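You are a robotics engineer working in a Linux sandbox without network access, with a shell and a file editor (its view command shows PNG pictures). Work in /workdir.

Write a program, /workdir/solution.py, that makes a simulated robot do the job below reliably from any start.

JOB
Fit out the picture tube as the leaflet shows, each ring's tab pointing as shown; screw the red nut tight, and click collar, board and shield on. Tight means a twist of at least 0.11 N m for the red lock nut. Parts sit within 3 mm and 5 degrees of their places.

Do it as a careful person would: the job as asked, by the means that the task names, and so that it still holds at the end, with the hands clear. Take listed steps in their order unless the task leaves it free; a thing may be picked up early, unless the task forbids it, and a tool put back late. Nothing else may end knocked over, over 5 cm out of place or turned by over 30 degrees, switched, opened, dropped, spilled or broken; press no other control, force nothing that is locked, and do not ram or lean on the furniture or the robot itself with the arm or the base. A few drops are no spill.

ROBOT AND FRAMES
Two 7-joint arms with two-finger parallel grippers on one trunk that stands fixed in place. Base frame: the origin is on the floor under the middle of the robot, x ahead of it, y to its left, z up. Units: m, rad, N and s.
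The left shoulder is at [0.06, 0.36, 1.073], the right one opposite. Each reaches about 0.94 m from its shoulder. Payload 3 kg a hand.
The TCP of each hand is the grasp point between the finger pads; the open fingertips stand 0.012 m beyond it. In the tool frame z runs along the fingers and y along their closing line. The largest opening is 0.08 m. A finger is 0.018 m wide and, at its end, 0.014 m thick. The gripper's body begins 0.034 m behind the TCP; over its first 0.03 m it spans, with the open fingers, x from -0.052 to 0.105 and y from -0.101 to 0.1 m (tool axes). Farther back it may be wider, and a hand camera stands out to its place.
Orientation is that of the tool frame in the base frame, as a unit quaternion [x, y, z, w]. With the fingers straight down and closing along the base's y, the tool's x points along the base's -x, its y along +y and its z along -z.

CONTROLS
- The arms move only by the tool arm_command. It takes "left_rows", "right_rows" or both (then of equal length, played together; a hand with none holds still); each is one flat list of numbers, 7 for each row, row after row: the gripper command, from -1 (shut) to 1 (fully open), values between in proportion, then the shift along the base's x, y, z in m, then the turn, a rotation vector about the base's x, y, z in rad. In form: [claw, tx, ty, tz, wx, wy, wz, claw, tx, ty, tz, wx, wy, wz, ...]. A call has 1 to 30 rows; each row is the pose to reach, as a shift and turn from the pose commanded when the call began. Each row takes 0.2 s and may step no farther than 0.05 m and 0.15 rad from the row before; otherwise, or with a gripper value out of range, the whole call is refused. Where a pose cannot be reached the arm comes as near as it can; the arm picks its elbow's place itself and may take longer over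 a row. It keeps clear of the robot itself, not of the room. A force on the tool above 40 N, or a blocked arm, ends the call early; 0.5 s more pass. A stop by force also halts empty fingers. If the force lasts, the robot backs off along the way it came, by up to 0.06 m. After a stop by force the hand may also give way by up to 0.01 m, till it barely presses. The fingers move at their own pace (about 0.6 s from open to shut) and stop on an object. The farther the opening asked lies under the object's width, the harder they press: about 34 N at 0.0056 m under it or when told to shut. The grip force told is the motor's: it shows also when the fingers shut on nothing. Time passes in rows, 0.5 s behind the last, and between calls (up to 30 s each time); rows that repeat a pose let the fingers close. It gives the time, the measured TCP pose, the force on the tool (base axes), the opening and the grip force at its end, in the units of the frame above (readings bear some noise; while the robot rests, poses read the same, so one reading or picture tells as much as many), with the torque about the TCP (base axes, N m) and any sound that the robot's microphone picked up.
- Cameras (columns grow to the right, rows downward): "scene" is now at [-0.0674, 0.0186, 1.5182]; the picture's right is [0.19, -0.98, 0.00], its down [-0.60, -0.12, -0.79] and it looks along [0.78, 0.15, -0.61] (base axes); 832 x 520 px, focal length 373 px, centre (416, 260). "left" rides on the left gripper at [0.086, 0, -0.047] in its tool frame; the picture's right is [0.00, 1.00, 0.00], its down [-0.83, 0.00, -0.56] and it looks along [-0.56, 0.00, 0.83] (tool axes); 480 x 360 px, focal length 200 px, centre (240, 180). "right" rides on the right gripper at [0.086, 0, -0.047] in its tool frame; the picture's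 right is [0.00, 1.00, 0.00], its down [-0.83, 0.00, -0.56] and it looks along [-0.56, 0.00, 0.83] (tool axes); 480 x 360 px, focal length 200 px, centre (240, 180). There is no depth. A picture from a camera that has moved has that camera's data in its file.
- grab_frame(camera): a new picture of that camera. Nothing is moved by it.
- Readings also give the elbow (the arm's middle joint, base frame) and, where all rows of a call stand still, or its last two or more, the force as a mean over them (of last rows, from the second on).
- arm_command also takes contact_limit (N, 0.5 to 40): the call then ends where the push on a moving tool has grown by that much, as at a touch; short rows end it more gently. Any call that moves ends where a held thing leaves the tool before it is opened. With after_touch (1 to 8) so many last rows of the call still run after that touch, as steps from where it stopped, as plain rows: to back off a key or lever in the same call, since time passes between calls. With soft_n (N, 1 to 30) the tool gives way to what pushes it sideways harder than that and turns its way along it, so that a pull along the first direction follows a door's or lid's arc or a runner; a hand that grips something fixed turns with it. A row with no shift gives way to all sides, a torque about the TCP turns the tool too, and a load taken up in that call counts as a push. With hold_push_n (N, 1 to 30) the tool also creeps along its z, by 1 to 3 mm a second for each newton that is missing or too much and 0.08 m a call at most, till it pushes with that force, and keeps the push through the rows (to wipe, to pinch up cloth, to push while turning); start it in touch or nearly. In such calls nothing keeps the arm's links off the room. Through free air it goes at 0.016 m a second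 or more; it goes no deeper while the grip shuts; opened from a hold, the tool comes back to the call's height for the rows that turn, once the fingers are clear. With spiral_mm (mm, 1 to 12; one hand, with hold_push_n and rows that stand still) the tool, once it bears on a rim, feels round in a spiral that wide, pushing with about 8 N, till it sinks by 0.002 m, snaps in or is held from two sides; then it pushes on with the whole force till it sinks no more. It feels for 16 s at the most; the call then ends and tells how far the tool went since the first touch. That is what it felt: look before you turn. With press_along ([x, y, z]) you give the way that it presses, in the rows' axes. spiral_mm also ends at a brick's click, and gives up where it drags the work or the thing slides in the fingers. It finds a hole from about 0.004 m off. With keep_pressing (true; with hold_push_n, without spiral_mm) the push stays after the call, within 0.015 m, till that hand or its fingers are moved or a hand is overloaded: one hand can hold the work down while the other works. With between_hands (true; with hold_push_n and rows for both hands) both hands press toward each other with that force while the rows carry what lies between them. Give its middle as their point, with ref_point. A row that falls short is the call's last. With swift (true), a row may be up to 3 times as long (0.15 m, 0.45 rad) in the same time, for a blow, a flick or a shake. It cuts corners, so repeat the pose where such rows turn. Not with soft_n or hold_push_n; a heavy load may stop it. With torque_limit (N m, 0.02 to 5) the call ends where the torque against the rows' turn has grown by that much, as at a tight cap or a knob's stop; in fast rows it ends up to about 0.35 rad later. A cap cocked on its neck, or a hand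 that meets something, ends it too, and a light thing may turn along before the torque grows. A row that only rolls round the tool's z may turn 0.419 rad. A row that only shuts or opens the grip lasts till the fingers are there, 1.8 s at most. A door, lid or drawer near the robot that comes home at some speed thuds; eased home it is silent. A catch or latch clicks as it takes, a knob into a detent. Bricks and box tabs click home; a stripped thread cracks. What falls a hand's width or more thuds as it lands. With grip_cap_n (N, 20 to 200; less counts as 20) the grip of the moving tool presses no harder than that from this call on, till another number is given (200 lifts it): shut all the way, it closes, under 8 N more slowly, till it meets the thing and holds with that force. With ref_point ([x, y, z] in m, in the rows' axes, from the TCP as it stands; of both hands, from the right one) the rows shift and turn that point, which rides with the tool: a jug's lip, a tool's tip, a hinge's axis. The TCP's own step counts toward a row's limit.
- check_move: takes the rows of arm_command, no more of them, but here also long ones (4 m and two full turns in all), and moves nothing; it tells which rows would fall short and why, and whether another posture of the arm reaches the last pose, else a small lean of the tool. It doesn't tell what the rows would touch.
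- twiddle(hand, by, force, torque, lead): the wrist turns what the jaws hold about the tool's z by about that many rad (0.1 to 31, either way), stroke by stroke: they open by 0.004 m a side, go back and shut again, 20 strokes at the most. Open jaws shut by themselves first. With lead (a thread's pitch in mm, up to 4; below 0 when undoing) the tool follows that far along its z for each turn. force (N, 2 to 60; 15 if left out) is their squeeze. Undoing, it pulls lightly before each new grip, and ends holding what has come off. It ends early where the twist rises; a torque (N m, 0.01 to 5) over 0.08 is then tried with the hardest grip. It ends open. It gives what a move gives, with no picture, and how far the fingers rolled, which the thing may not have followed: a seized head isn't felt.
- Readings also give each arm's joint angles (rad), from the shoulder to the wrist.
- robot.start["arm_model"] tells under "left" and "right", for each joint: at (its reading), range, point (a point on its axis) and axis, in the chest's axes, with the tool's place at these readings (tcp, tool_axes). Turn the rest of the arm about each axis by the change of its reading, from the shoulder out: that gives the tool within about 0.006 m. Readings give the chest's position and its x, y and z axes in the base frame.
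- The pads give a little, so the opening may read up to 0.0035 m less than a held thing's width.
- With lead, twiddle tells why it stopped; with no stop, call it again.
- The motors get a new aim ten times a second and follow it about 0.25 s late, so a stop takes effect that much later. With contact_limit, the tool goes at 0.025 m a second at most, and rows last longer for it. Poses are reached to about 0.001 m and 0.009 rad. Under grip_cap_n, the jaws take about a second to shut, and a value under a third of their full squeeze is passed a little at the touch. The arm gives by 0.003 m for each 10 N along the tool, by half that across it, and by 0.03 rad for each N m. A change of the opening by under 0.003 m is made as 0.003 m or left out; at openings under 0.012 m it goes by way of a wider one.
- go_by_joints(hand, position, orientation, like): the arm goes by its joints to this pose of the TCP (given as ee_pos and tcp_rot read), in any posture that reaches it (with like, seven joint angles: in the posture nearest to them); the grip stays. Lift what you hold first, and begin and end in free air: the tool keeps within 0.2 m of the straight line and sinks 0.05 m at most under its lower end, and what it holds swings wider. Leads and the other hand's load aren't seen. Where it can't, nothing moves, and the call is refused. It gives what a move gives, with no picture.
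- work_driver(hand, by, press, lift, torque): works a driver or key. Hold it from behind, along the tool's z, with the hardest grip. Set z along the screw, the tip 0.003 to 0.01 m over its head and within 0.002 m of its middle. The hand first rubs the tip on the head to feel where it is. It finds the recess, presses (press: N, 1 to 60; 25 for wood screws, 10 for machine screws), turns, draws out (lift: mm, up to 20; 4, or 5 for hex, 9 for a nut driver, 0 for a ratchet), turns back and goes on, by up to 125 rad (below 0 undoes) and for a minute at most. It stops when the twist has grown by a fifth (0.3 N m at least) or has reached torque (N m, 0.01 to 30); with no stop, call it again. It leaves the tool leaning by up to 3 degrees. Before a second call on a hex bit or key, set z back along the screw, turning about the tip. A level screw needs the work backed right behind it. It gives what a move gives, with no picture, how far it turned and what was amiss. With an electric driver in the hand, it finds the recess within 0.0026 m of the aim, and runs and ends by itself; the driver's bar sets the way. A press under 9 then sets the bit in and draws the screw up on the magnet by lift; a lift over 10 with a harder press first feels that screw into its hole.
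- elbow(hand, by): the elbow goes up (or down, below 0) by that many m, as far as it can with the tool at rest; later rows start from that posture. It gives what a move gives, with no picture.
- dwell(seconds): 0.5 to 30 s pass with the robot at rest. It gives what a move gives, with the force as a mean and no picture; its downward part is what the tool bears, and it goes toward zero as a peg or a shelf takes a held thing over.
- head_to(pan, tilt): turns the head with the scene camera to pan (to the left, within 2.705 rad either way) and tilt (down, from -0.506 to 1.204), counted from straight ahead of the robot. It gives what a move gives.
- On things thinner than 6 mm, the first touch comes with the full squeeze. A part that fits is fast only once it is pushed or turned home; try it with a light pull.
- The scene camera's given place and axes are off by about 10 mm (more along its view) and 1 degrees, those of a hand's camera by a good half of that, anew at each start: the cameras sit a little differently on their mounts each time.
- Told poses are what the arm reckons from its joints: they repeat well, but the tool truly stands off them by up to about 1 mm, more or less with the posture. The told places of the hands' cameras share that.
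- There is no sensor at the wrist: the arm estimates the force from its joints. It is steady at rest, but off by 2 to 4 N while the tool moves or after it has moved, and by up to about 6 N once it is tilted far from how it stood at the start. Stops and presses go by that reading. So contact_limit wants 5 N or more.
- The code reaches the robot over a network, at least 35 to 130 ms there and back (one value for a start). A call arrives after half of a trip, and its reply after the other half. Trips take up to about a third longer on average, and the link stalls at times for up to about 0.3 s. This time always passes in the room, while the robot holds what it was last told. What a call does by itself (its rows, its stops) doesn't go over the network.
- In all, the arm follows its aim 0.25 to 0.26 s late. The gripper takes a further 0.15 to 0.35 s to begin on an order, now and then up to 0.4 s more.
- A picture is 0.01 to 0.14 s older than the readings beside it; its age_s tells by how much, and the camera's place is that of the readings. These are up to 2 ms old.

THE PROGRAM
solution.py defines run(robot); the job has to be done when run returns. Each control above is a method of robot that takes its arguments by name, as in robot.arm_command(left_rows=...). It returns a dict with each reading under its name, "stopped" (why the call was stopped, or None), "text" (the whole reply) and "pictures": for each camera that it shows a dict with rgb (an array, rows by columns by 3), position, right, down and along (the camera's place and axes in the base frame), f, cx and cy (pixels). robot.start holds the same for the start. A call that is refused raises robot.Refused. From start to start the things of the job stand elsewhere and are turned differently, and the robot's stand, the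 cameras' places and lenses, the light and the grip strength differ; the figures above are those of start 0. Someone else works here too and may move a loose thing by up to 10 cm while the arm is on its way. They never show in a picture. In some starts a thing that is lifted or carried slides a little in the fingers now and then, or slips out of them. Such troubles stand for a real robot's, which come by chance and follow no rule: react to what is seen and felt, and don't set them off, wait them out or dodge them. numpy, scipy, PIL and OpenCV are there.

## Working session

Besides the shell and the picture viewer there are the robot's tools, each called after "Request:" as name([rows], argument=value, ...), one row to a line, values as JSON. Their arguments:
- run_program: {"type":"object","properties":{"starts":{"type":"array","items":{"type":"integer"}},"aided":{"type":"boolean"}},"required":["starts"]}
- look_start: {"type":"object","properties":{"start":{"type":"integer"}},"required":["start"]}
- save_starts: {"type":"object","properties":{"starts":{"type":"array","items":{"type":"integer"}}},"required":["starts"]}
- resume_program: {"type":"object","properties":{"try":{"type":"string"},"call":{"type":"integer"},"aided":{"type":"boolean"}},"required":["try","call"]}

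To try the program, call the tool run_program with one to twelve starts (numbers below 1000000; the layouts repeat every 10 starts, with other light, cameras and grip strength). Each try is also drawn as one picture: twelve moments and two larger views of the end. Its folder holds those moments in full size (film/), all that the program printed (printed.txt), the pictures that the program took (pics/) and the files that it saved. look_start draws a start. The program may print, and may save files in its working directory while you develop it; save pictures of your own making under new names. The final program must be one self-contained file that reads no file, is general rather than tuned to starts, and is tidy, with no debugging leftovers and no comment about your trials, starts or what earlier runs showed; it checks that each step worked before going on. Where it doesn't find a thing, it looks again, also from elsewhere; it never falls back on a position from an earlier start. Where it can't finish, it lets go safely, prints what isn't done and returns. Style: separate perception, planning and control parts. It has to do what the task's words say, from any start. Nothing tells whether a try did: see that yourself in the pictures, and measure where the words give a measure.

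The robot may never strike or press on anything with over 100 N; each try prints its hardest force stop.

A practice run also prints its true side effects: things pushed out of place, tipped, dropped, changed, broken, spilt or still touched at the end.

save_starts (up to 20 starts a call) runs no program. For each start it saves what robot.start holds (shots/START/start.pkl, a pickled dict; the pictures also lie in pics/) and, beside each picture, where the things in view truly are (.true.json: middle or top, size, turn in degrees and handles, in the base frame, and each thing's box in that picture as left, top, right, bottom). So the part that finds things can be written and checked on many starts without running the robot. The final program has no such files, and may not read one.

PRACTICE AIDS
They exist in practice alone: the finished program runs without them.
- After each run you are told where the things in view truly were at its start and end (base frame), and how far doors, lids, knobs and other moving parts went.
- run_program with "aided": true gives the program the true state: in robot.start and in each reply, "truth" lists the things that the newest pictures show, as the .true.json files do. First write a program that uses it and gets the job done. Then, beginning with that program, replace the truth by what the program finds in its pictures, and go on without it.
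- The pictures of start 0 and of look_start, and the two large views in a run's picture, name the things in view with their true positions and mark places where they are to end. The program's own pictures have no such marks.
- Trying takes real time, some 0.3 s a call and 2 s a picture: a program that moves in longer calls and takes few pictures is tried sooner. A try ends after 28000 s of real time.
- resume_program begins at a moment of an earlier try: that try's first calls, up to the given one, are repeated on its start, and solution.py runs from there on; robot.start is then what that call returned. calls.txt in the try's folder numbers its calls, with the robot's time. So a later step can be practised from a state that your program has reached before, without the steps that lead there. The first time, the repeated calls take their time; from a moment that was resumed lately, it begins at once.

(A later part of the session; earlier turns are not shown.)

```bash
cd /workdir && cat src/52_grasps.py src/54_planner.py
```

```text
class Grasp:
    """A way to hold a part; `tool` is the tool's pose in the part's frame.

    The pads meet the part at `site`, `depth` beyond the tool point and `aside` of their middle
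    (all in mm).  The camera lies opposite to the bearing `yaw`, and the hand leans by `lean`
    about the closing line.
    """

    PLAY = 14 * MM  # how much wider than the part the fingers open

    def __init__(self, site, yaw, lean, depth, width, cost=0.0, aside=0.0):
        self.site, self.yaw, self.lean, self.width = np.array(site) * MM, yaw * DEG, lean * DEG, width * MM
        self.tool = tool_pose(self.site, self.yaw, (0, self.lean)) @ pose((-aside * MM, 0, -depth * MM))
        self.opening = min(self.width + self.PLAY, 80 * MM)
        self.cost = cost + (lean / 25) ** 2

    def start(self, frame):
        """The tool pose for the part at the pose `frame`."""
        return frame @ self.tool

    def cost_for(self, part):
        """The cost, which grows each time that this grasp has missed the part, or one along the same line."""
        alike = [other for other in part.misses
                 if abs(wrap(self.yaw - other.yaw, np.pi)) < 25 * DEG and norm(self.site - other.site) < 15 * MM]
        return self.cost + 1.25 * (len(alike) + alike.count(self))


class WallGrasp(Grasp):
    """A hold on a ring's wall or tab, with the closing line level even if the ring leans."""

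    PLAY = 9 * MM

    def start(self, frame):
        tool, site = frame @ self.tool, apply(frame, self.site)
        roll = pose(turn=np.arcsin(tool[2, 1]) * unit(np.cross(UP, tool[:3, 1])))
        return shifted(roll @ shifted(tool, -site), site)

    def cost_for(self, part):
        """A hold on the low side of a leaning ring would lever it against what it leans on."""
        return super().cost_for(part) + 400 * max(-part.frame[2, :2] @ self.site[:2], 0)


def round_grasps(kind, height, depths, width, leans, step=15):
    """Grasps from all sides but that of a tab; the first of the depths is the best."""
    yaws = [yaw for yaw in range(0, 360, step) if kind not in RINGS or abs(wrap(yaw, 180)) <= 45]
    return [Grasp((0, 0, height), yaw, lean, depth, width, 0.5 * rank)
            for yaw in yaws for lean in leans for rank, depth in enumerate(depths)]


def rescue_grasps(kind):
    """Grasps for a ring that has fallen where it is hemmed in: by the pads' corners, by its wall or by its tab."""
    radius, bore, middle = kind.shape[0].radii[0] / MM, kind.shape[0].bore / MM, kind.height / MM / 2
    grasps = []
    for yaw, lean in itertools.product(range(0, 360, 10), (-32, -25, -18, -10, 10, 18, 25, 32)):
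        if kind not in RINGS or abs(wrap(yaw, 180)) <= 50:
            depth = FINGERTIP / MM - (middle - 0.4 - 3.5 * np.sin(abs(lean) * DEG)) / np.cos(lean * DEG)
            grasps.append(Grasp((0, 0, middle), yaw, lean, depth, 2 * radius, 2.0, -5.5 * np.sign(lean)))
    if kind is not COLLAR:
        wall = radius - np.sqrt(bore ** 2 - 9 ** 2)  # the finger in the bore bears with its two corners
        holds = [((radius - wall / 2) * heading(bearing * DEG), bearing + 90, wall)
                 for bearing in range(0, 360, 15) if kind not in RINGS or abs(wrap(bearing, 360)) > 40]
        holds += [(np.array([31.5, 0, 0]), 0, 9.5)] * (kind in RINGS)
        grasps += [WallGrasp(site + middle * UP, yaw + flip, lean, 12.7 - middle - deeper, width, 1.5 - deeper / 3)
                   for site, yaw, width in holds for flip in (0, 180)
                   for lean in (0, -10, 10, -20, 20) for deeper in (1.5, 0)]
    return grasps


def flat_grasps(height, depths, sizes, offsets, leans, lean_cost=0):
    """Grasps across either side of a rectangle, at its middle or off it."""
    grasps = []
    for yaw, offset in itertools.product((0, 90, 180, 270), offsets):
        length, width = np.roll(sizes, yaw // 90)
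        site = apply(upright(UP * height, yaw * DEG), np.array([offset, 0, 0]))
        cost = abs(offset) / 15 + 0.3 * (length < width)
        grasps += [Grasp(site, yaw, lean, depth, width, cost + 0.5 * rank + lean_cost * bool(lean))
                   for lean in leans for rank, depth in enumerate(depths)]
    return grasps


def coil_grasps():
    """Grasps across the wire, off the middle of a side so that the palm passes the neck."""
    sides = ((0, (30, 36), 0), (180, (30, 36), 0), (90, (25,), 1.5), (270, (25,), 1.5))
    bearings, costs = np.transpose([(side + sign * offset, cost) for side, offsets, cost in sides
                                    for offset in offsets for sign in (-1, 1)])
    return [Grasp(point / MM, np.arctan2(way[1], way[0]) / DEG + flip, 0, 7.8, 10, cost)
            for point, way, cost in zip(*COIL.shape[0].line(bearings * DEG), costs) for flip in (0, 180)]


@functools.lru_cache(maxsize=None)
def grasps_for(kind, fitting):
    """The grasps with which a kind of part can be fitted, or else those that can shift it."""
    steep = (0, -15, 15, -25, 25, -35, 35, -42, 42, -49, 49)
    slight = (0, -10, 10, -18, 18, -25, 25, -32, 32)
    if kind is COIL:
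        return coil_grasps()
    if kind is YOKE and fitting:
        grasps = round_grasps(kind, 70, (7, 10.5), 28.6, (0, -10, 10))
        return [grasp for grasp in grasps if abs(wrap(grasp.yaw - np.pi)) < 50 * DEG]
    if kind is YOKE:
        return (round_grasps(kind, 66, (4,), 28.6, steep[:5])
                + round_grasps(kind, 66, (4,), 28.6, (*steep[5:], -56, -63), step=5))
    if kind is BOARD and fitting:
        return flat_grasps(13.75, (3, 6, 8.5), (66, 56), (0,), (0, -18, 18), 3)
    if kind is BOARD:
        return flat_grasps(13.75, (3, 6, 8.5), (66, 56), (0, -12, 12, -20, 20), steep)
    if kind is SHIELD:
        return flat_grasps(9, (7, 9), (27.6, 37.6), (0,), (0, -18, 18) if fitting else slight, 3 * fitting)
    if kind is COLLAR and fitting:  # the fingertips have to stay clear of the nut
        return [grasp for lean in slight[:5]
                for grasp in round_grasps(kind, 4.5, (10.3 + abs(lean) / 14,), 31.4, (lean,))]
    height, depths = {COLLAR: (4.5, (9, 10.5)), NUT: (4.5, (7, 9))}.get(kind, (2.1, (9.4, 10.6)))
    grasps = round_grasps(kind, height, depths, 2 * kind.shape[0].radii[0] / MM, slight)
    return grasps if fitting else grasps + rescue_grasps(kind)


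PINCH_OPENING = 40 * MM


def fingertips(gap):
    """The corners of the fingertips in the tool frame."""
    return np.array([(x, side * (gap / 2 + y), FINGERTIP)
                     for x in (-9 * MM, 9 * MM) for y in (0, 14 * MM) for side in (-1, 1)])


def squared(grip, grasp, kind):
    """A part's pose in the tool frame as the shut fingers leave it: centred, and flat against the pads."""
    wanted = inverse(grasp.tool)
    site = apply(grip, grasp.site)
    if kind not in RINGS or isinstance(grasp, WallGrasp):
        grip = wanted
    return shifted(grip, site * [1, 0, 1] - apply(grip, grasp.site))


class Transfer:
    """A plan to take a part with an arm and a grasp, and to bring it to the pose `goal` (its seat if it `fits`)."""

    def __init__(self, arm, grasp, goal, fits, cost):
        self.arm, self.grasp, self.goal, self.fits, self.cost = arm, grasp, goal, fits, cost
        self.opening = grasp.opening

    def start(self, frame):
        return self.grasp.start(frame)


def press_pose(yaw, lean):
    """The pose of the shut hand with the lowest part of its fingertips at the origin."""
    tool = tool_pose((0, 0, 0), yaw, lean)
    return tool @ pose((*np.sign(tool[2, :2].round(6)) * (8 * MM, 12 * MM), -FINGERTIP))


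PRESSES = np.array([press_pose(yaw * DEG, np.array([side, lean]) * DEG) for yaw in range(0, 360, 10)
                    for lean in (-56, -42, -28, -14, 0, 14, 28, 35, 42, 49, 56, 63) for side in range(-40, 41, 8)])


class Drag:
    """A plan to slide a part under the shut fingertips, which press on `site` (in its frame) and `turn` on the way."""

    fits, opening = False, 14 * MM

    def __init__(self, arm, site, press, shift, turn, cost):
        self.arm, self.site, self.press, self.shift, self.turn, self.cost = arm, site, press, shift, turn, cost

    def start(self, frame):
        return self.tool(apply(frame, self.site), 0)

    def tool(self, point, share):
        """The tool pose after a share of the way from `point`."""
        return upright(point + share * self.shift, share * self.turn) @ self.press


def line(start, end, step=0.04, winding=0):
    """The rows from one tool pose to another; `winding` adds full turns to the shortest way round."""
    (yaw, lean), (end_yaw, end_lean) = yaw_and_lean(start), yaw_and_lean(end)
    shift, turn = end[:3, 3] - start[:3, 3], wrap(end_yaw - yaw) + 2 * np.pi * winding
    count = int(max(norm(shift) / step, np.hypot(1.05 * turn, norm(end_lean - lean)) / 0.14)) + 1
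    return [tool_pose(start[:3, 3] + k * shift, yaw + k * turn, lean + k * (end_lean - lean))
            for k in np.arange(1, count + 1) / count]


class Planner:
    """Chooses grasps, viewpoints and ways that keep the arms in reach and clear of the scene."""

    def __init__(self, scene, arms):
        self.scene, self.arms = scene, arms

    def clearances(self, centres, radii, without=None):
        """For each row of spheres, how far each sphere stays over the floor and from all else."""
        points = centres.reshape(-1, 3)
        over = (points[:, 2] - self.scene.floor(points)).reshape(centres.shape[:2]) - radii
        apart = self.scene.distance(points, without, np.tile(radii, len(centres)) + 0.03)
        return over, apart.reshape(centres.shape[:2]) - radii

    def rest_pose(self, arm):
        """Where an idle hand waits."""
        return tool_pose(np.r_[arm.chain.shoulder[:2] + (0.34, 0), self.scene.table.level + 0.33])

    def rate(self, arm, tools, gaps, without=None, lifts=(0.0, 0.05), costs=0.0, most=150):
        """The cost of each tool pose with the way up from it; infinite if out of reach or in collision.

        Only the `most` poses that are easiest to reach are looked at closely.
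        """
        tools = np.asarray(tools)
        costs, gaps = np.array(np.broadcast_to(costs, len(tools))), np.broadcast_to(gaps, len(tools))
        wrists = tools[:, :3, 3] - 0.2 * tools[:, :3, 2]
        costs[norm(wrists - arm.chain.shoulder) > 0.82] = np.inf
        for other in self.arms:
            costs[(norm(wrists[:, :2] - self.rest_pose(other)[:2, 3]) < 0.3) & (other is not arm)] = np.inf
        for lift in lifts:
            chosen = np.flatnonzero(np.isfinite(costs))
            if len(chosen):
                joints, strain = arm.chain.solve(raised(tools[chosen], lift))
                costs[chosen] += strain / len(lifts)
                best = np.argsort(costs[chosen])[:most]
                costs[np.delete(chosen, best)] = np.inf
                for some in np.array_split(best, len(best) // 400 + 1):
                    costs[chosen[some]] += self._crowding(arm.chain.spheres(joints[some], gaps[chosen[some]]), without)
        return costs

    def _crowding(self, centres, without):
        """The cost of each row of an arm's spheres for being near things; infinite where they touch."""
        over, apart = self.clearances(centres, Chain.RADII, without)
        wanted = np.where(Chain.RADII > 0.02, 20 * MM, 7 * MM)
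        clear = (apart.min(1) > 0.7 * MM) & ((over - 3 * MM * (Chain.RADII > 0)).min(1) > -0.3 * MM)
        return np.where(clear, 3 * np.maximum(1 - apart / wanted, 0).max(1) ** 2, np.inf)

    def resting(self, part):
        """A part's pose, lifted out of the floor if it was seen slightly too low."""
        skin = np.r_[apply(part.frame, part.kind.skin), [part.frame[:3, 3]]]
        return raised(part.frame, np.clip((self.scene.floor(skin) - skin[:, 2]).max(), 0, 4 * MM))

    def release_pose(self, kind, goal, grasp_tool):
        """The tool pose at which a part bound for its seat `goal` is let go."""
        tool = goal @ grasp_tool
        lowest = self.scene.tube.frame[2, 3] + (0.087 if kind is COIL else LOWEST_OVER_NECK)
        if kind is NUT:
            tool = raised(tool, self.scene.tube.frame[2, 3] + THREAD_START - goal[2, 3])
        return raised(tool, max(lowest - tool[2, 3], 0))

    def hover_height(self, kind, seat):
        """How far over its seat a part is lined up."""
        top = self.scene.tube.frame[2, 3] + self.scene.tube.kind.height
        return top - seat[2, 3] + {COIL: 0.055, YOKE: 0.02}.get(kind, 0.012)

    def _transfers(self, arm, part, goals, fitting, goal_costs=0.0):
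        """The ways in which an arm can bring a part to one of the `goals`."""
        frame, grasps = self.resting(part), grasps_for(part.kind, fitting)
        costs = [grasp.cost_for(part) for grasp in grasps]
        costs = self.rate(arm, [grasp.start(frame) for grasp in grasps], [grasp.opening for grasp in grasps],
                          part, costs=costs, most=400 if fitting else 1200)
        best = [i for i in np.argsort(costs)[:60 if fitting else 14] if np.isfinite(costs[i])]
        pairs = list(itertools.product([grasps[i] for i in best], goals))
        if not pairs:
            return []
        costs = np.add.outer(costs[best] + 0.4 * arm.parked, np.broadcast_to(goal_costs, len(goals))).ravel()
        costs += [0.15 * abs(wrap(yaw_of(goal) - yaw_of(frame))) for _, goal in pairs]
        tools = [self.release_pose(part.kind, goal, grasp.tool) if fitting else goal @ grasp.tool
                 for grasp, goal in pairs]
        lift = self.hover_height(part.kind, goals[0]) + 0.015 if fitting else 0.05  # with some reach to spare
        lift -= tools[0][2, 3] - (goals[0] @ pairs[0][0].tool)[2, 3]
        gaps = [grasp.width + 6 * MM if fitting else grasp.opening for grasp, _ in pairs]
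        fall = 4 * MM if part.kind.height < 10 * MM and not fitting else 0.0  # the fingertips may land first
        costs = self.rate(arm, tools, gaps, part, (fall, lift), costs, most=300)
        return [Transfer(arm, *pair, fitting, cost) for pair, cost in zip(pairs, costs) if np.isfinite(cost)]

    def fitting(self, part):
        """The best transfer of a part straight to its seat, or None."""
        turns = np.arange(0, 2 * np.pi - 0.01, part.kind.period or 20 * DEG)
        goals = [self.scene.seat_of(part) @ upright((0, 0, 0), turn) for turn in turns]
        transfers = [transfer for arm in self.arms for transfer in self._transfers(arm, part, goals, True)]
        return min(transfers, key=lambda transfer: transfer.cost, default=None)

    def free_spots(self, arm, part):
        """Poses on the table or the ring board at which an arm may set a part down, and their costs."""
        table, radius = self.scene.table, part.kind.shape[0].radii[0] if part.kind in RINGS else part.kind.radius
        grid = np.array(list(itertools.product(*(spread(-half, half, 0.01) for half in table.half), [0])))
        points = apply(table.frame, grid)
        points = points[(table.inset(points) > radius + 0.02) & (grid[:, 0] < 0.06 - radius)]
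        points[:, 2] = self.scene.floor(points)
< truncated lines 280-303 >
...d for the `sake` of another part, which then has to be free for fitting.
        """
        transfers = []
        for arm in self.arms:
            goals, costs = self.free_spots(arm, part)
            transfers += self._transfers(arm, part, goals, False, costs)
        frame, tried, found = part.frame, [], []
        for transfer in sorted(transfers, key=lambda transfer: transfer.cost):
            if len(tried) < (8 if found else 40) and not any(transfer.goal is goal for goal in tried):
                tried.append(transfer.goal)
                part.frame = transfer.goal
                sequel = self.fitting(sake or part)
                if sequel:
                    found.append((transfer.cost + sequel.cost, len(found), transfer))
        part.frame = frame
        return min(found)[2] if found else None

    def awkwardness(self, part, points):
        """How hard a part would be to take at these points of the table: far off, or hemmed in."""
        stretch = np.min([norm(points[:, :2] - arm.chain.shoulder[:2]) for arm in self.arms], 0)
        room = self.scene.distance(points + 0.055 * UP, part, 0.2)
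        return 30 * np.maximum(stretch - 0.74, 0) + 8 * np.maximum(1 - room / 0.13, 0) ** 2

    def dragging(self, part):
        """A Drag that brings a flat part to an easier place, or None."""
        if part.kind in (COIL, YOKE):
            return None
        foot = np.r_[part.frame[:2, 3], self.scene.table.level]
        shifts = np.array([length * heading(bearing * DEG)
                           for length in (0.02, 0.035, 0.05, 0.07, 0.1, 0.13) for bearing in range(0, 360, 12)])
        track = foot + np.multiply.outer(np.linspace(0, 1, 14), shifts)
        gain = self.awkwardness(part, foot[None]) - self.awkwardness(part, track[-1])
        points, skin = track.reshape(-1, 3), part.kind.skin
        for room, wanted in ((self.scene.distance(points + 12 * MM * UP, part), 0.9 * part.kind.radius),
                             (self.scene.off_plates(points), norm(skin[skin[:, 2] < PLATE, :2]).max() + 5 * MM)):
            squeeze = np.maximum(min(wanted, room[0]) - room.reshape(track.shape[:2]).min(0), 0) / wanted
            gain -= np.where(squeeze < 0.4, 12 * squeeze ** 2, np.inf)
        useful = (gain > 0.3) & (self.scene.table.inset(track[-1]) > part.kind.radius)
        frame, found = self.resting(part), []
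        top = apply(frame, UP * FLAT_TOPS.get(part.kind, part.kind.height))
        sites = apply(inverse(frame), top - 4 * MM * unit(shifts))  # behind the middle, lest the part tip
        slant = 2 * (1 + PRESSES[:, 2, 2])
        for arm in self.arms:
            starts = self.rate(arm, shifted(PRESSES, top), 0.0, part, (0.0, 0.04), slant, most=1500)
            drags = [Drag(arm, sites[j], PRESSES[i], shifts[j], turn * DEG, starts[i] - 2 * gain[j] + abs(turn) / 60)
                     for i in np.argsort(starts)[:8] if np.isfinite(starts[i])
                     for j in np.flatnonzero(useful) for turn in (0, -20, 20, -40, 40)]
            for share in (1.0, 0.5, 0.25, 0.75, 0.0):
                if drags:
                    tools = [drag.tool(apply(frame, drag.site), share) for drag in drags]
                    for drag, cost in zip(drags, self.rate(arm, tools, 0.0, part, (0.0,), most=3000)):
                        drag.cost += cost / 2
                    drags = [drag for drag in drags if np.isfinite(drag.cost)]
            found += drags
        return min(found, key=lambda drag: drag.cost, default=None)

    def centring(self, coil):
        """A Drag that slides the coil to the middle of the tube's base, pressing where it sticks out."""
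        shift = (self.scene.seat_of(coil) - coil.frame)[:3, 3] * [1, 1, 0]
        drags = []
        for site, along in zip(*COIL.shape[0].line(np.arange(0, 360, 10) * DEG)):
            outward = coil.frame[:3, :3] @ np.cross(along, UP)
            askew = 1 + unit(coil.frame[:3, :3] @ (site * [1, 1, 0])) @ unit(shift)
            for lean, side in itertools.product((10, 20, 30), (1, -1)):
                press = tool_pose((0, 0, 0), np.arctan2(*(side * outward[1::-1])), (0, side * lean * DEG))
                press = press @ pose((-side * 4 * MM, 0, -FINGERTIP - COIL.shape[0].radius))
                drags += [Drag(arm, site, press, shift, 0.0, 6 * askew + lean / 30) for arm in self.arms]
        for arm in self.arms:
            mine = [drag for drag in drags if drag.arm is arm]
            for drag, cost in zip(mine, self.rate(arm, [drag.start(coil.frame) for drag in mine], Drag.opening, coil)):
                drag.cost += cost
        best = min(drags, key=lambda drag: drag.cost)
        if np.isinf(best.cost):
            raise Failed("no hand gets at the coil")
        return best

    def next_move(self, part):
        """The plan that brings a part to its seat, or else nearer to being fitted; None if there is none."""
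        if part.kind in THIN and self.scene.height_on_neck(part) < DOWN:
            return None
        plan = self.fitting(part)
        if plan is None or part.misses:
            plan = min(filter(None, (plan, self.shifting(part))), key=lambda plan: plan.cost, default=None)
        if plan is None or not plan.fits and plan.cost > 6:
            return self.dragging(part) or plan
        return plan

    def still_good(self, part, plan):
        """Whether a plan can be carried out with the part where it is now known to lie."""
        gap = 0.0 if isinstance(plan, Drag) else plan.opening
        return self.rate(plan.arm, [plan.start(self.resting(part))], gap, part, (0.0, 0.04))[0] < max(plan.cost, 3) + 1

    def spot_for_load(self, arm):
        """A free pose on the table for the part that an arm holds, or else the one that it came from."""
        goals, costs = self.free_spots(arm, arm.load)
        if goals:
            tools = np.array(goals) @ inverse(arm.grip)
            costs = self.rate(arm, tools, arm.gap + 12 * MM, arm.load, (2 * MM, 0.04), costs)
            if np.isfinite(costs.min()):
                return goals[costs.argmin()]
        return arm.taken_at @ arm.grip

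    def feasible(self, arm, tool):
        """Whether an arm can bring what it holds to a tool pose, if only just."""
        joints, strain = arm.chain.solve(tool[None])
        apart = self.clearances(arm.chain.spheres(joints, arm.gap), Chain.RADII, arm.load)[1]
        return np.isfinite(strain[0]) and apart.min() > -3 * MM

    @staticmethod
    def carried(part, grip):
        """The grip to reckon with in placing a part: the coil is left to droop, as it levels out on landing."""
        if part.kind is not COIL:
            return grip
        level = pose(turn=(0, np.pi, 0))
        site = apply(inverse(grip), 7.8 * MM * UP)
        levelled = level @ upright(-7.8 * MM * UP, yaw_of(level @ grip)) @ pose(-site)
        return shifted(levelled, apply(grip - levelled, 5 * MM * UP) * [1, 1, 0])

    def wrench(self, nut):
        """The arm and the upright tool pose with which the nut is turned."""
        point = apply(self.scene.tube.frame, UP * (LOWEST_OVER_NECK + 4 * MM))
        arm = min(self.arms, key=lambda arm: norm(point - arm.chain.shoulder))
        tools = np.array([tool_pose(point, yaw * DEG) for yaw in range(0, 360, 15)])
        roll = arm.chain.solve(tools)[0][:, 6] - (arm.chain.low[6] + arm.chain.high[6]) / 2
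        costs = self.rate(arm, tools, 52 * MM, nut, costs=np.abs(roll))
        if np.isinf(costs.min()):
            raise Failed("no hand gets round the nut")
        return arm, tools[costs.argmin()]

    def pinch(self, ring, frame):
        """The arm and the tool pose whose fingers, in shutting, sweep a ring's tab to where `frame` has it."""
        grasps = [Grasp((32, 0, 2.1), yaw, lean, 9.4, 9.5) for yaw in (0, 180) for lean in range(-40, 41, 8)]
        options = []
        for arm in self.arms:
            costs = self.rate(arm, [frame @ grasp.tool for grasp in grasps], PINCH_OPENING, ring,
                              costs=[grasp.cost + 0.4 * arm.parked for grasp in grasps])
            options.append((costs.min(), arm, frame @ grasps[costs.argmin()].tool))
        cost, arm, tool = min(options, key=lambda option: option[0])
        if np.isinf(cost):
            raise Failed(f"no hand gets at the tab of the {ring.kind.name}")
        return arm, tool

    def glances(self, arm, target, gap):
        """The poses from which a part is looked at on the way to a tool pose; the last lies right over that."""
        options = list(itertools.product((-35, 35, -20, 20, 0), (0.085, 0.06)))
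        tools = [nudged(target, np.r_[UP * height, UP * turn * DEG]) for turn, height in options]
        costs = self.rate(arm, tools, gap, None, (0.0,), [-abs(turn) / 35 - 10 * height for turn, height in options])
        return [tools[costs.argmin()]] * bool(np.isfinite(costs.min())) + [raised(target, 0.04)]

    def viewpoint(self, arm, point, distance, bearing, pitch):
        """A tool pose from which the camera sees a point, as near as may be to the wish.

        The camera is to look along `bearing`, `pitch` away from straight down.
        """
        camera = arm.mount
        changes = np.array(list(itertools.product(np.arange(-6, 6) * 30, (-10, 0, 12, 24), (1, 1.2, 1.45, 1.75))))
        tools = []
        for turn, flatter, farther in changes:
            tool = tool_pose(point, bearing + turn * DEG, (0, np.arccos(camera[2, 2]) - pitch - flatter * DEG))
            tools.append(tool @ pose(-camera[:3, 3] - distance * farther * camera[:3, 2]))
        costs = np.abs(changes[:, 0]) / 40 + np.abs(changes[:, 1]) / 25 + 3 * (changes[:, 2] - 1)
        costs = self.rate(arm, tools, arm.gap, arm.load, (-0.015, 0.02), costs, most=200)
        return tools[costs.argmin()] if np.isfinite(costs.min()) else None

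    def untwisted(self, arm):
        """The posture with the elbow up, if the arm's elbow has swung aside and there is room to bring it back."""
        joints, strain = arm.chain.solve(arm.aim[None])
        path = np.linspace(arm.joints, joints[0], 5)
        spheres = arm.chain.spheres(path, arm.gap)
        room = np.minimum(*self.clearances(spheres, Chain.RADII))[:, :-1].min()
        swung = norm(spheres[0, -1] - spheres[-1, -1]) > 0.03
        return joints[0] if swung and room > 8 * MM and np.isfinite(strain[0]) and np.ptp(path, 0).max() < 1.2 else None

    def _load_points(self, arm):
        """Points of the held part in the tool frame, also as they would hang if it drooped."""
        if arm.load is None:
            return np.zeros((0, 3))
        skin = arm.load.kind.skin
        points = apply(arm.grip, skin[::len(skin) // 50 + 1])
        return np.r_[points, points + np.outer(0.25 * norm(points[:, :2]), UP)]

    def _way_cost(self, arm, tools):
        """The cost of a way (the first pose is its start); infinite if it is blocked."""
        tools = np.array(tools)
        joints, strain = arm.chain.solve(tools)
        stretch = norm(tools[:3, :3, 3] - 0.2 * tools[:3, :3, 2] - arm.chain.shoulder)
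        strain[:3] = np.where(np.isinf(strain[:3]) & (stretch <= max(stretch[0], 0.7)), 0, strain[:3])
        if np.isinf(strain).any() or np.abs(np.diff(joints, axis=0)).max() > 0.7:
            return np.inf
        load = self._load_points(arm)
        centres = np.concatenate([arm.chain.spheres(joints, max(arm.gap, arm.opening)),
                                  load @ tools[:, :3, :3].transpose(0, 2, 1) + tools[:, None, :3, 3]], 1)
        radii = np.r_[Chain.RADII, np.zeros(len(load))]
        clear = np.minimum(*self.clearances(centres, radii, arm.load)).min(1)
        for other in self.arms:
            if other is not arm:
                bulky = Chain.RADII > 0.01
                theirs = other.chain.spheres(other.joints[None], other.gap)[0, bulky]
                apart = norm(centres[:, radii > 0.01, None] - theirs) - Chain.RADII[bulky]
                clear = np.minimum(clear, (apart.min(2) - radii[radii > 0.01]).min(1) - 0.02)
        steps = np.arange(len(clear))
        ends = np.minimum(clear[0] + 4 * MM * steps, clear[-1] + 4 * MM * steps[::-1])
        if (clear < np.minimum(12 * MM, ends - 6 * MM)).any():
            return np.inf
        cost = len(tools) + 12 * (np.maximum(1 - clear / 0.03, 0) ** 2).sum() + 0.5 * strain.sum()
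        if arm.load is not None:  # what may slip is carried over the table, well within its edges
            cost += 60 * np.maximum(0.1 - self.scene.table.inset((tools @ arm.grip)[:, :3, 3]), 0).sum()
        return cost

    def _detour(self, arm, tool, height, pull, side=0.0, rise=1.0, lean=1.0):
        """Two stops that lead away from a tool pose.

        The first lies the share `rise` of the way up to `height` over the table.  The second lies at
        that height, drawn in toward the shoulder and to the `side`, with that share of the lean.
        """
        climb = max(self.scene.table.level + height - tool[2, 3], 0)
        inward = unit((arm.chain.shoulder - tool[:3, 3]) * [1, 1, 0])
        tools = shifted(np.tile(raised(tool, rise * climb), (10, 1, 1)), np.outer(np.arange(10) * 0.02, inward))
        first = tools[np.argmin(arm.chain.solve(tools)[1] + 0.3 * np.arange(10))]
        position = first[:3, 3] + (1 - rise) * climb * UP + pull * inward + side * np.cross(UP, inward)
        yaw, tilt = yaw_and_lean(tool)
        return [first, tool_pose(position, yaw, lean * tilt)]

    def way(self, arm, goal):
        """Rows that take an arm from where it is to a tool pose through free air."""
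        start = arm.aim
        joints = arm.chain.solve(np.array([start, goal]))[0]
        turn = wrap(yaw_and_lean(goal)[0] - yaw_and_lean(start)[0])
        winding = round((np.diff(joints[:, 0] - joints[:, 6])[0] * arm.chain.axes[0, 2] - turn) / (2 * np.pi))
        plain = [[option] * 2 for option in itertools.product((0.0, 0.12, 0.2, 0.27, 0.33, 0.39), (0.0, 0.1))]
        random = np.random.default_rng(0).uniform((0.1, -0.03, -0.12, 0, 0), (0.42, 0.2, 0.12, 1, 1), (400, 2, 5))
        best, best_cost = None, np.inf
        for number, (leave, arrive) in enumerate([*plain, *random]):
            if best and number % 40 == len(plain) and best_cost < len(best) + 0.2 * number + 12:
                break
            stops = [start, *self._detour(arm, start, *leave), *self._detour(arm, goal, *arrive)[::-1], goal]
            rows = [row for leg, (first, second) in enumerate(zip(stops, stops[1:]))
                    if leg == 2 or norm(step_between(first, second)) > 1e-6
                    for row in line(first, second, winding=winding * (leg == 2))]
            cost = self._way_cost(arm, [start, *rows]) if len(rows) < best_cost else np.inf
            if cost < best_cost:
                best, best_cost = rows, cost
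        best = best or line(start, goal, winding=winding)
        if np.isinf(min(best_cost, self._way_cost(arm, [start, *best]))):
            raise Failed(f"the {arm.hand} arm has no free way")
        return best
```

```bash
cd /workdir && cat src/00_head.py src/20_parts.py src/40_scene.py src/42_tracking.py src/60_control.py
```

```text
"""Fit out the picture tube: coil, yoke, rings and spacers, nut, collar, board, shield.

The file has five parts: geometry (poses, solids, the parts' shapes), perception (what
the hand cameras show), planning (reach, clearance, grasps), control (arm commands)
and the job itself.  Lengths are in metres, angles in radians, poses are 4x4 matrices.
"""
import contextlib
import functools
import itertools

import cv2
import numpy as np
from scipy import ndimage, sparse
from scipy.spatial.transform import Rotation

MM = 0.001
DEG = np.pi / 180
UP = np.array([0.0, 0.0, 1.0])
HANDS = ("left", "right")


class Failed(Exception):
    """A step did not work; the message says why."""


class Missing(Failed):
    """A thing does not show anywhere."""


TROUBLES = (Failed, ValueError, ArithmeticError)  # the last two arise where a picture gives nothing to reckon with


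@functools.lru_cache(maxsize=None)
def hand_kind(gap):
    """The palm and the fingers of a hand in its tool frame, with the fingers `gap` mm apart."""
    shape = [Box(None, (-19, 19), (-101, 101), (-100, -34))]
    for side in (-1, 1):
        shape += [Box(None, (-9.5, 9.5), sorted((side * (gap / 2 - 0.5), side * (gap / 2 + 14))), (-10, 12)),
                  Box(None, (-11, 11), sorted((side * (gap / 2 + 1), side * (gap / 2 + 26))), (-34, -8))]
    return Kind("hand", shape)


def magnet_ring(colour):
    return Kind(f"{colour} ring", [Cone(colour, 21.3, (0, 4.2), bore=14.8),
                                   Box(colour, (20.5, 36), (-4.75, 4.75), (0, 4.2))])


TUBE = Kind("tube", [
    Box("dark", (-85.4, 85.4), (-105.4, 105.4), (1.5, 20.6)),
    Box("dark", (-83.4, 83.4), (-103.4, 103.4), (0, 22), sharp=False),
    Box("dark", (-66, 66), (-80, 80), (22, 48), sharp=False),
    Box("dark", (-56, 56), (-68, 68), (48, 66), sharp=False),
    Cone("dark", (62, 45), (66, 88), sharp=False),
    Cone("grey", (45, 30), (88, 102), sharp=False),
    Cone("grey", (30, 17), (102, 118), sharp=False),
    Cone("grey", (17, 11), (118, 131), sharp=False),
    Cone("grey", 11.1, (131, 202.5)),
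    Cone("grey", (11.1, 8), (202.5, 204.5), sharp=False),
    Cone("black", 4.7, (204.5, 214.2)),
    Box("red", (-57, -46), (-9, 9), (70, 84), sharp=False),
    *(Box(colour, (31, 44.7), (-5.75, 5.75), (92, 102.8), yaw=bearing * DEG)
      for colour, bearing in (("red", 0), ("black", 120), ("black", -120)))], mistakes=[np.pi])
# What the tube's funnel bulges beyond those blocks; it counts only where room for the hands is sought.
BULGE = Kind("funnel", [Box(None, (-x, x), (-y, y), z)
                        for x, y, z in ((50, 89, (22, 48)), (44, 82, (48, 58)), (36, 74, (58, 68)))])
COIL = Kind("coil", [Loop("blue", (76.3, 96.3), 5)], np.pi)
YOKE = Kind("yoke", [
    Cone("white", 42.5, (0, 4)),
    Cone("copper", 40.5, (4, 9)),
    Cone("copper", (40.5, 27), (9, 16.5)),
    Cone("black", 26.5, (16.5, 36)),
    Cone("white", 22, (36, 40)),
    Cone("white", 14.3, (40, 76), bore=11.5),
    Box("tan", (23, 33.7), (-11.8, 11.8), (21, 35)),
    Box("white", (40, 44), (7, 11), (-6, 3)),
    Box("white", (40, 44), (-11, -7), (-6, 3))])
RINGS = PURPLE, GREEN, YELLOW = [magnet_ring(colour) for colour in ("purple", "green", "yellow")]
SPACER = Kind("spacer", [Cone("white", 19.5, (0, 4.2), bore=14.5)], 0)
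NUT = Kind("nut", [Cone("red", 19.7, (0, 9), bore=14.6)], 0)
COLLAR = Kind("collar", [Cone("steel", 15.7, (8.8, 9), bore=11.3), Cone(None, 15.7, (0, 8.8), bore=11.3)], 0)
BOARD = Kind("board", [
    Cone("black", 9, (0, 13)),
    Box("brown", (-33, 33), (-28, 28), (13, 14.5)),
    Box("black", (-18, 6), (-17, 17), (14.5, 18.5)),
    Box("white", (25.7, 32.3), (-12, 12), (14.5, 22.5)),
    Cone("blue", 2.5, (14.5, 22.5), at=(28, 21)),
    Cone("blue", 2.5, (14.5, 22.5), at=(28, -21))], mistakes=[np.pi])
SHIELD = Kind("shield", [Box("steel", (-13.8, 13.8), (-18.8, 18.8), (13.4, 13.6)),
                         Box(None, (-13.8, 13.8), (-18.8, 18.8), (0, 13.4))], np.pi, [np.pi / 2])
STANDS = [
    Kind(name, [Box("pale", (-length / 2, length / 2), (-width / 2, width / 2), (0, 8)), *posts], period)
    for name, length, width, period, posts in (
        ("ring board", 185, 270, 2 * np.pi, [Cone("black", radius, z, at=(x, y))
                                             for x in (14, -54) for y in (-100, -33.3, 33.3, 100)
                                             for radius, z in ((16, (8, 16)), (14, (16, 18.5)))]),
        ("yoke rest", 100, 100, np.pi / 2, [Cone("black", 36, (8, 18)), Cone("black", 24, (18, 21))]),
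        ("board rest", 70, 60, np.pi, [Cone("black", 3.5, (8, 16))]))]
POSTS = {kind: Kind("posts", kind.shape[1:]) for kind in STANDS}
PLATE = 8 * MM  # the thickness of the stands' plates

# The leaflet: each part with its place in the tube's frame, in the order of fitting.
LEAFLET = [(kind, upright(np.array([x, 0, z]) * MM, yaw * DEG)) for kind, x, z, yaw in (
    (COIL, 0, 22, 0), (YOKE, 0, 104, 0),
    (PURPLE, 0, 144, -90), (SPACER, 0, 148.2, 0),
    (GREEN, 0, 152.4, 0), (SPACER, 0, 156.6, 0),
    (YELLOW, 0, 160.8, 90), (SPACER, 0, 165, 0),
    (NUT, 0, 169.2, 0), (COLLAR, 0, 180, 0), (BOARD, 0, 205, 0), (SHIELD, -6, 219.7, 0))]
THIN = (*RINGS, SPACER)
CLICKING = (COLLAR, BOARD, SHIELD)
# The shiny parts take on the colours around them; these stand-ins keep only what does not change.
SHINY = {COLLAR: Kind("collar", [Cone(None, 15.7, (0, 9), bore=11.3)], 0),
         SHIELD: Kind("shield", [Box(None, (-13.8, 13.8), (-18.8, 18.8), (0, 13.6)),
                                 *(Cone("hole", 1.35, (13.5, 13.7), at=(7 * x, 7 * y))
                                   for x in range(-1, 2) for y in range(-2, 3))], np.pi)}
FLAT_TOPS = {BOARD: 18.5 * MM}  # where fingertips press on a part whose middle is not its highest point
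YOKE_PLAY = 30 * MM  # how far over its seat the yoke may bear on the funnel and still settle when let go
DOWN = 5.5 * MM  # a ring that is nearer to its seat cannot be gripped apart from those below
THREAD_START = 174 * MM  # where the nut's underside meets the thread
LOWEST_OVER_NECK = 183.5 * MM  # the lowest tool point at which the palm clears the neck
PAST_NECK = 24.5 * MM  # the finger gap that lets the tips past the neck and onto the collar
FINGERTIP = 12.4 * MM  # beyond the tool point


class Part(Body):
    """A thing of the job.  `views` holds the views taken of it where it now lies."""

    def __init__(self, kind, seat=None):
        super().__init__(kind, None)
        self.seat, self.lost, self.views = seat, True, []
        self.misses, self.searches, self.inspections = [], 0, 0


class Scene:
    """What is known of the table and of all that is on it."""

    def __init__(self, table):
        self.table, self.clutter, self.fixtures = table, None, []
        self.tube, self.stands = Part(TUBE), [Part(kind) for kind in STANDS]
        self.parts = [Part(kind, seat) for kind, seat in LEAFLET]
        self.loose = list(self.parts)

    @property
    def things(self):
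        return [self.tube, *self.loose, *self.stands]

    def others(self, *without):
        return [thing for thing in self.things if thing.frame is not None and thing not in without]

    def seat_of(self, part):
        return self.tube.frame @ part.seat

    def height_on_neck(self, part):
        """How far over its seat a part sits round the neck; infinite if it is elsewhere."""
        offset = part.frame[:3, 3] - self.seat_of(part)[:3, 3]
        return offset[2] if norm(offset[:2]) < 8 * MM else np.inf

    def burdens(self, part):
        """The loose parts that lie on a part or against it, not those that it lies on."""
        found = []
        for other in self.loose:
            if other is not part and other.frame is not None:
                skin = apply(other.frame, other.kind.skin)
                touching = apply(inverse(part.frame), skin[part.distance(skin, 0.01) < 3 * MM])
                if len(touching) and touching[:, 2].mean() > MM and other.frame[2, 3] > part.frame[2, 3] - 3 * MM:
                    found.append(other)
        return found

    def mount(self, part):
        """From now on the part counts as a piece of the tube."""
        self.loose.remove(part)
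        part.views = []
        shape = self.tube.kind.shape + [Moved(solid, part.seat) for solid in part.kind.shape]
        self.tube.kind = Kind(TUBE.name, shape, TUBE.period, TUBE.mistakes)

    def off_plates(self, points):
        """How far points lie beside the nearest plate of a stand, as seen from above; negative over one."""
        plates = [Area(stand.frame, stand.kind.shape[0].high[:2]) for stand in self.stands if stand.frame is not None]
        return np.min([np.ones(len(points)), *(-plate.inset(points) for plate in plates)], 0)

    def floor(self, points):
        """The level of the table or of a stand's plate under each point."""
        return self.table.level + PLATE * (self.off_plates(points) < MM)

    def distance(self, points, without=None, reach=0.1):
        """The distance of points from all but the floor; beyond `reach`, a lower bound of it.

        Walls are assumed behind the table and a little beyond its ends.  Till the things on it
        are mapped, the whole table counts as covered.
        """
        local = apply(inverse(self.table.frame), points)
        distances = np.minimum(self.table.half[0] - local[:, 0], self.table.half[1] + 0.23 - np.abs(local[:, 1]))
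        if self.clutter is None:
            return np.minimum(distances, np.maximum(local[:, 2] - 0.24, -self.table.inset(points)))
        bodies = [Body(POSTS.get(thing.kind, thing.kind), thing.frame) for thing in self.others(without)]
        bodies += [Body(BULGE, self.tube.frame), *self.fixtures]
        return np.min([distances, self.clutter.distance(points), *(body.distance(points, reach) for body in bodies)], 0)


SEARCH_ORDER = [kind.name for kind in (TUBE, COIL, YOKE, BOARD, *RINGS, NUT, SPACER, COLLAR, *STANDS, SHIELD)]


def find_things(scene, things, views, area):
    """Searches an area for some lost things, the plainest first."""
    for name in SEARCH_ORDER:
        wanted = [thing for thing in things if thing.lost and thing.kind.name == name]
        if wanted:
            kind, known = wanted[0].kind, [thing for thing in scene.things if not thing.lost]
            taken = [thing for thing in known
                     if COIL not in (kind, thing.kind) and (kind in STANDS) == (thing.kind in STANDS)]
            for thing, fit in zip(wanted, search(kind, views, area, known, taken, len(wanted))):
                thing.frame, thing.views, thing.lost = fit.frame, list(fit.views), False


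def review(scene, views, area):
    """Checks that the things in an area show at their places, and searches it for those that do not."""
    for thing in scene.others():
        if area.inset(thing.frame[:3, 3]) > 0:
            near = best_views(views, thing.frame[:3, 3], 2)
            doubt = [MM, MM, MM, 0.2 * DEG, 0.2 * DEG, 0.5 * DEG]
            if near and not Fit(thing.kind, near, thing.frame, doubt, others=scene.others(thing), search=False).good:
                thing.lost = True
    if views:
        find_things(scene, scene.things, views, area)


def confirm(scene, part, views):
    """Measures a loose part anew in close views; it counts as lost if it is not where it was."""
    kind = SHINY.get(part.kind, part.kind) if np.isfinite(scene.height_on_neck(part)) else part.kind
    options = dict(others=scene.others(part), turned=kind in (YOKE, *RINGS))
    fit = measure(kind, views, part.frame, 4 * MM, **options)
    moved = norm(fit.frame[:3, 3] - part.frame[:3, 3])
    part.lost = not fit.good or moved > (25 if fit.merit > PLAIN else 12) * MM
    if not part.lost:
        part.views = views + part.views[:3] * bool(moved < 5 * MM)
        whole = measure(kind, part.views, fit.frame, 1.5 * MM, **options)
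        part.frame = (whole if whole.support > 0.8 * fit.support else fit).frame


def level_axes(tool, point):
    """A pose at `point` with y along the hand's closing line and x level."""
    across = unit(np.cross(tool[:3, 1], UP))
    frame = pose(point)
    frame[:3, :3] = np.c_[across, tool[:3, 1], np.cross(across, tool[:3, 1])]
    return frame


def held_pose(scene, part, grip, view):
    """The pose of a held part in the tool frame, or None if it does not show there."""
    pivot = level_axes(view.tool, apply(view.tool, 7 * MM * UP))
    spin = 1 if part.kind.period else 0.01
    doubts = {"firm": [1 * MM, 0.3 * MM, 0.5 * MM, 0.7 * DEG, 2 * DEG, 2 * DEG * spin],
              "slid": [4 * MM, 0.5 * MM, 4 * MM, 1.5 * DEG, 12 * DEG, 5 * DEG * spin]}
    if part.kind is COIL:
        doubts["firm"][3:], doubts["slid"][3:] = np.array([(6, 2, 3), (12, 8, 6)]) * DEG
    kind = SHINY.get(part.kind, part.kind)
    firm, slid = (Fit(kind, [view], view.tool @ grip, doubt, pivot, scene.others(part)) for doubt in doubts.values())
    fit = slid if slid.support > 0.6 and slid.merit - 0.02 * slid.surprise ** 2 > firm.merit + 0.12 else firm
    return inverse(view.tool) @ fit.frame if fit.good else None


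def track_tube(scene, views, slack, hidden_by=()):
    """Measures the tube anew where it stands; it counts as lost if it is not there."""
    doubt = [slack, slack, slack if slack > 2 * MM else 0.05 * MM, 0.02 * DEG, 0.02 * DEG, 5 * slack]
    others = [*scene.others(scene.tube), *hidden_by]
    fit = Fit(scene.tube.kind, views, scene.tube.frame, doubt, others=others, search=slack > 2 * MM)
    scene.tube.lost = fit.merit < 0.75
    if not scene.tube.lost:
        scene.tube.frame = fit.frame


def fitted_pose(scene, part, goal, views):
    """Where a part that was brought to the tube has ended up, or None if it is not on the tube."""
    kind, others = part.kind, scene.others(part)

    def fit(guess, side, rise, tilt, turn, favour=0.0):
        doubt = [side, side, rise, tilt, tilt, turn if kind.period else 0.1 * DEG]
        found = Fit(kind, views, guess, doubt, others=others)
        found.good &= kind is COIL or found.frame[2, 3] > goal[2, 3] - 4 * MM
        return found.merit + found.good + favour, found
    play = 3 * MM if kind in (COIL, SHIELD) else 0.8 * MM
    lean = min(10 * DEG, 8 * MM / kind.radius) if kind in (COIL, BOARD, SHIELD) else 1 * DEG
    fits = [fit(goal, play / 2, 1.5 * MM, 0.7 * DEG, 5 * DEG, 0.1)]
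    fits += [fit(raised(goal, height), play, 5 * MM, lean, 15 * DEG) for height in (8 * MM, 20 * MM, 34 * MM)]
    if kind in THIN:  # it may hang askew on the sleeve's top
        fits.append(fit(raised(goal, THREAD_START - part.seat[2, 3]), 2 * MM, 2 * MM, 15 * DEG, 15 * DEG, -0.1))
    if kind in RINGS:  # its tab may point anywhere
        turned = turned_to_mark(kind, max(fits, key=lambda pair: pair[0])[1].frame, views, others)
        fits.append(fit(turned, play / 2, 1.5 * MM, 0.7 * DEG, 5 * DEG))
    best = max(fits, key=lambda pair: pair[0])[1]
    return best.frame if best.good else None


def misfit(part, frame, goal):
    """How far a part is from its place; 1 is about as much as is allowed."""
    step = step_between(goal, frame)
    aside = norm(step[:2]) if part.kind is COIL else 0  # the neck centres all the others
    turn = abs(wrap(step[5], part.kind.period)) if part.kind.period else 0
    return max(aside / (2.7 * MM), abs(step[2]) / (4.5 * MM), norm(step[3:5]) / (6 * DEG), turn / (4.7 * DEG))


# ======================================================================================
# Control
# ======================================================================================

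class Link:
    """The line to the robot; it keeps the latest readings, and whether a part has clicked or come tight (`fast`)."""

    def __init__(self, robot):
        self.robot, self.readings, self.fast = robot, robot.start, False

    def call(self, control, **arguments):
        try:
            reply = getattr(self.robot, control)(**arguments)
        except self.robot.Refused as refusal:
            raise Failed(f"{control} was refused: {refusal}") from refusal
        if "left_ee_pos" in reply:
            self.readings = reply
        self.fast |= "heard: snap" in reply["text"] or "rose to the torque" in reply["text"]
        return reply


class Arm:
    """One arm with its hand and camera.

    `aim` is the pose that it was last told, `opening` the finger gap that it was last told,
    `load` the part that it holds, `grip` that part's pose in the tool frame, and `taken_at`
    the tool pose at which it took it.
    """

    GIVE = 0.62 * MM  # how far the aim lies beyond the tool for each newton of a push

    def __init__(self, link, hand):
        self.link, self.hand = link, hand
        start = link.readings
        chest = pose(start["chest position"], Rotation.from_matrix(np.transpose(start["chest axes"])).as_rotvec())
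        self.chain = Chain(start["arm_model"][hand], chest)
        self.aim, self.opening = self.tool, self.gap
        self.mount = inverse(self.tool) @ camera_pose(start["pictures"][hand])
        self.load, self.grip, self.taken_at, self.parked = None, None, None, False

    def _read(self, name):
        return np.array(self.link.readings[f"{self.hand}_{name}"], float)

    @property
    def tool(self):
        return pose(self._read("ee_pos"), Rotation.from_quat(self._read("tcp_rot")).as_rotvec())

    @property
    def height(self):
        return self.tool[2, 3]

    @property
    def joints(self):
        return self._read("joint angles")

    @property
    def gap(self):
        return float(self._read("finger_gap"))

    @property
    def force(self):
        return self._read("contact_force")

    def view(self, picture=None):
        if picture is None:
            picture = self.link.call("grab_frame", camera=self.hand)["pictures"][self.hand]
        return View(picture, self.hand, camera_pose(picture) @ inverse(self.mount), self.gap)

    def _send(self, steps, **options):
        """Plays rows, given as steps from the aim, and keeps the aim true to the arm."""
        claw = float(np.clip(self.opening / 0.04 - 1, -1, 1))
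        rows = [float(number) for step in steps for number in (claw, *step)]
        reply = self.link.call("arm_command", **{f"{self.hand}_rows": rows}, **options)
        self.aim, self.parked = nudged(self.aim, steps[-1]), False
        off = step_between(self.aim, self.tool)
        if reply["stopped"] or norm(off[:3]) > 2 * MM:
            self.aim = nudged(self.aim, np.r_[off[:3], off[3:] * (1 if norm(off[3:]) > 0.02 else 0.2)])
        else:
            self.aim = nudged(self.aim, 0.15 * off)
        if self.load is not None and self.opening == 0 and ("thing left" in reply["text"] or self.gap < 3 * MM):
            self.load.frame, self.load.lost = self.tool @ self.grip, True
            name, self.load = self.load.kind.name, None
            raise Failed(f"the {name} slipped out of the fingers")
        return reply

    def follow(self, tools, **options):
        """Goes through tool poses; returns the reason if it was stopped on the way."""
        tools = list(tools)
        while tools:
            steps, last = [], self.aim
            while tools and len(steps) < 30 and (not steps or norm(steps[-1][3:]) < 2.6):
                step = step_between(last, tools[0])
                excess = max(norm(step[:3]) / 0.048, norm(step[3:]) / 0.146)
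                last = nudged(last, step / np.ceil(excess)) if excess > 1 else tools.pop(0)
                steps.append(step_between(self.aim, last))
            reply = self._send(steps, **options)
            off = step_between(last, self.tool)
            if reply["stopped"] or norm(off[:3]) > 0.012 or norm(off[3:]) > 0.08:
                return reply["stopped"] or "it fell short"
        return None

    def travel(self, tools):
        """Goes through tool poses in free air and comes to rest."""
        trouble = self.follow([*tools, tools[-1]])
        if trouble:
            raise Failed(f"the {self.hand} arm did not get through ({trouble})")

    def take_posture(self, joints):
        """Brings the arm into another posture with the tool where it is."""
        reply = self.link.call("go_by_joints", hand=self.hand, position=self.aim[:3, 3].tolist(),
                               orientation=Rotation.from_matrix(self.aim[:3, :3]).as_quat().tolist(),
                               like=joints.tolist())
        if reply["stopped"]:
            self.aim = self.tool

    def move(self, tool, step=0.04):
        self.travel(line(self.aim, tool, step))

    def settle(self, tool):
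        """Goes to a pose close by, as exactly as it can."""
        self.move(tool)
        for _ in range(2):
            off = step_between(self.tool, tool)
            if norm(off[:2]) < 0.3 * MM and norm(off[3:]) < 0.5 * DEG:
                break
            self._send([0.7 * off] * 2)

    def sink(self, level, beyond=0.0):
        """Lowers the tool gently to a level or `beyond` it; returns whether a touch stopped it.

        After a touch well over that level it goes on for as long as it gets deeper.
        """
        for _ in range(4):
            before = self.height
            goal = raised(self.aim, min(level - beyond - self.aim[2, 3], 0))
            if self.follow(line(self.aim, goal, 3 * MM), contact_limit=6) is None:
                return False
            if self.height < level + 2.5 * MM or self.height > before - 2 * MM:
                break
        return True

    def set_fingers(self, opening):
        self.opening = opening
        self._send([np.zeros(6)] * 2)
        if opening > 0:
            self.load = None

    def press(self, force, tools=None, **options):
        """Pushes straight down for two seconds or while going through poses, then eases off."""
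        steps = [step_between(self.aim, tool) for tool in tools] if tools else [np.zeros(6)] * 10
        if not self._send(steps, hold_push_n=force, press_along=[0, 0, -1], **options)["stopped"]:
            self._send([np.r_[UP * self.GIVE * self.force[2] * share, 0, 0, 0] for share in (0.5, 0.9, 0.9)])

    def twist(self, angle, torque):
        """Screws on what lies between the jaws; returns whether the torque was met."""
        reply = self.link.call("twiddle", hand=self.hand, by=angle, force=15, torque=torque, lead=1.0)
        self.aim, self.opening = self.tool, self.gap
        return "rose to the torque" in reply["text"]
```

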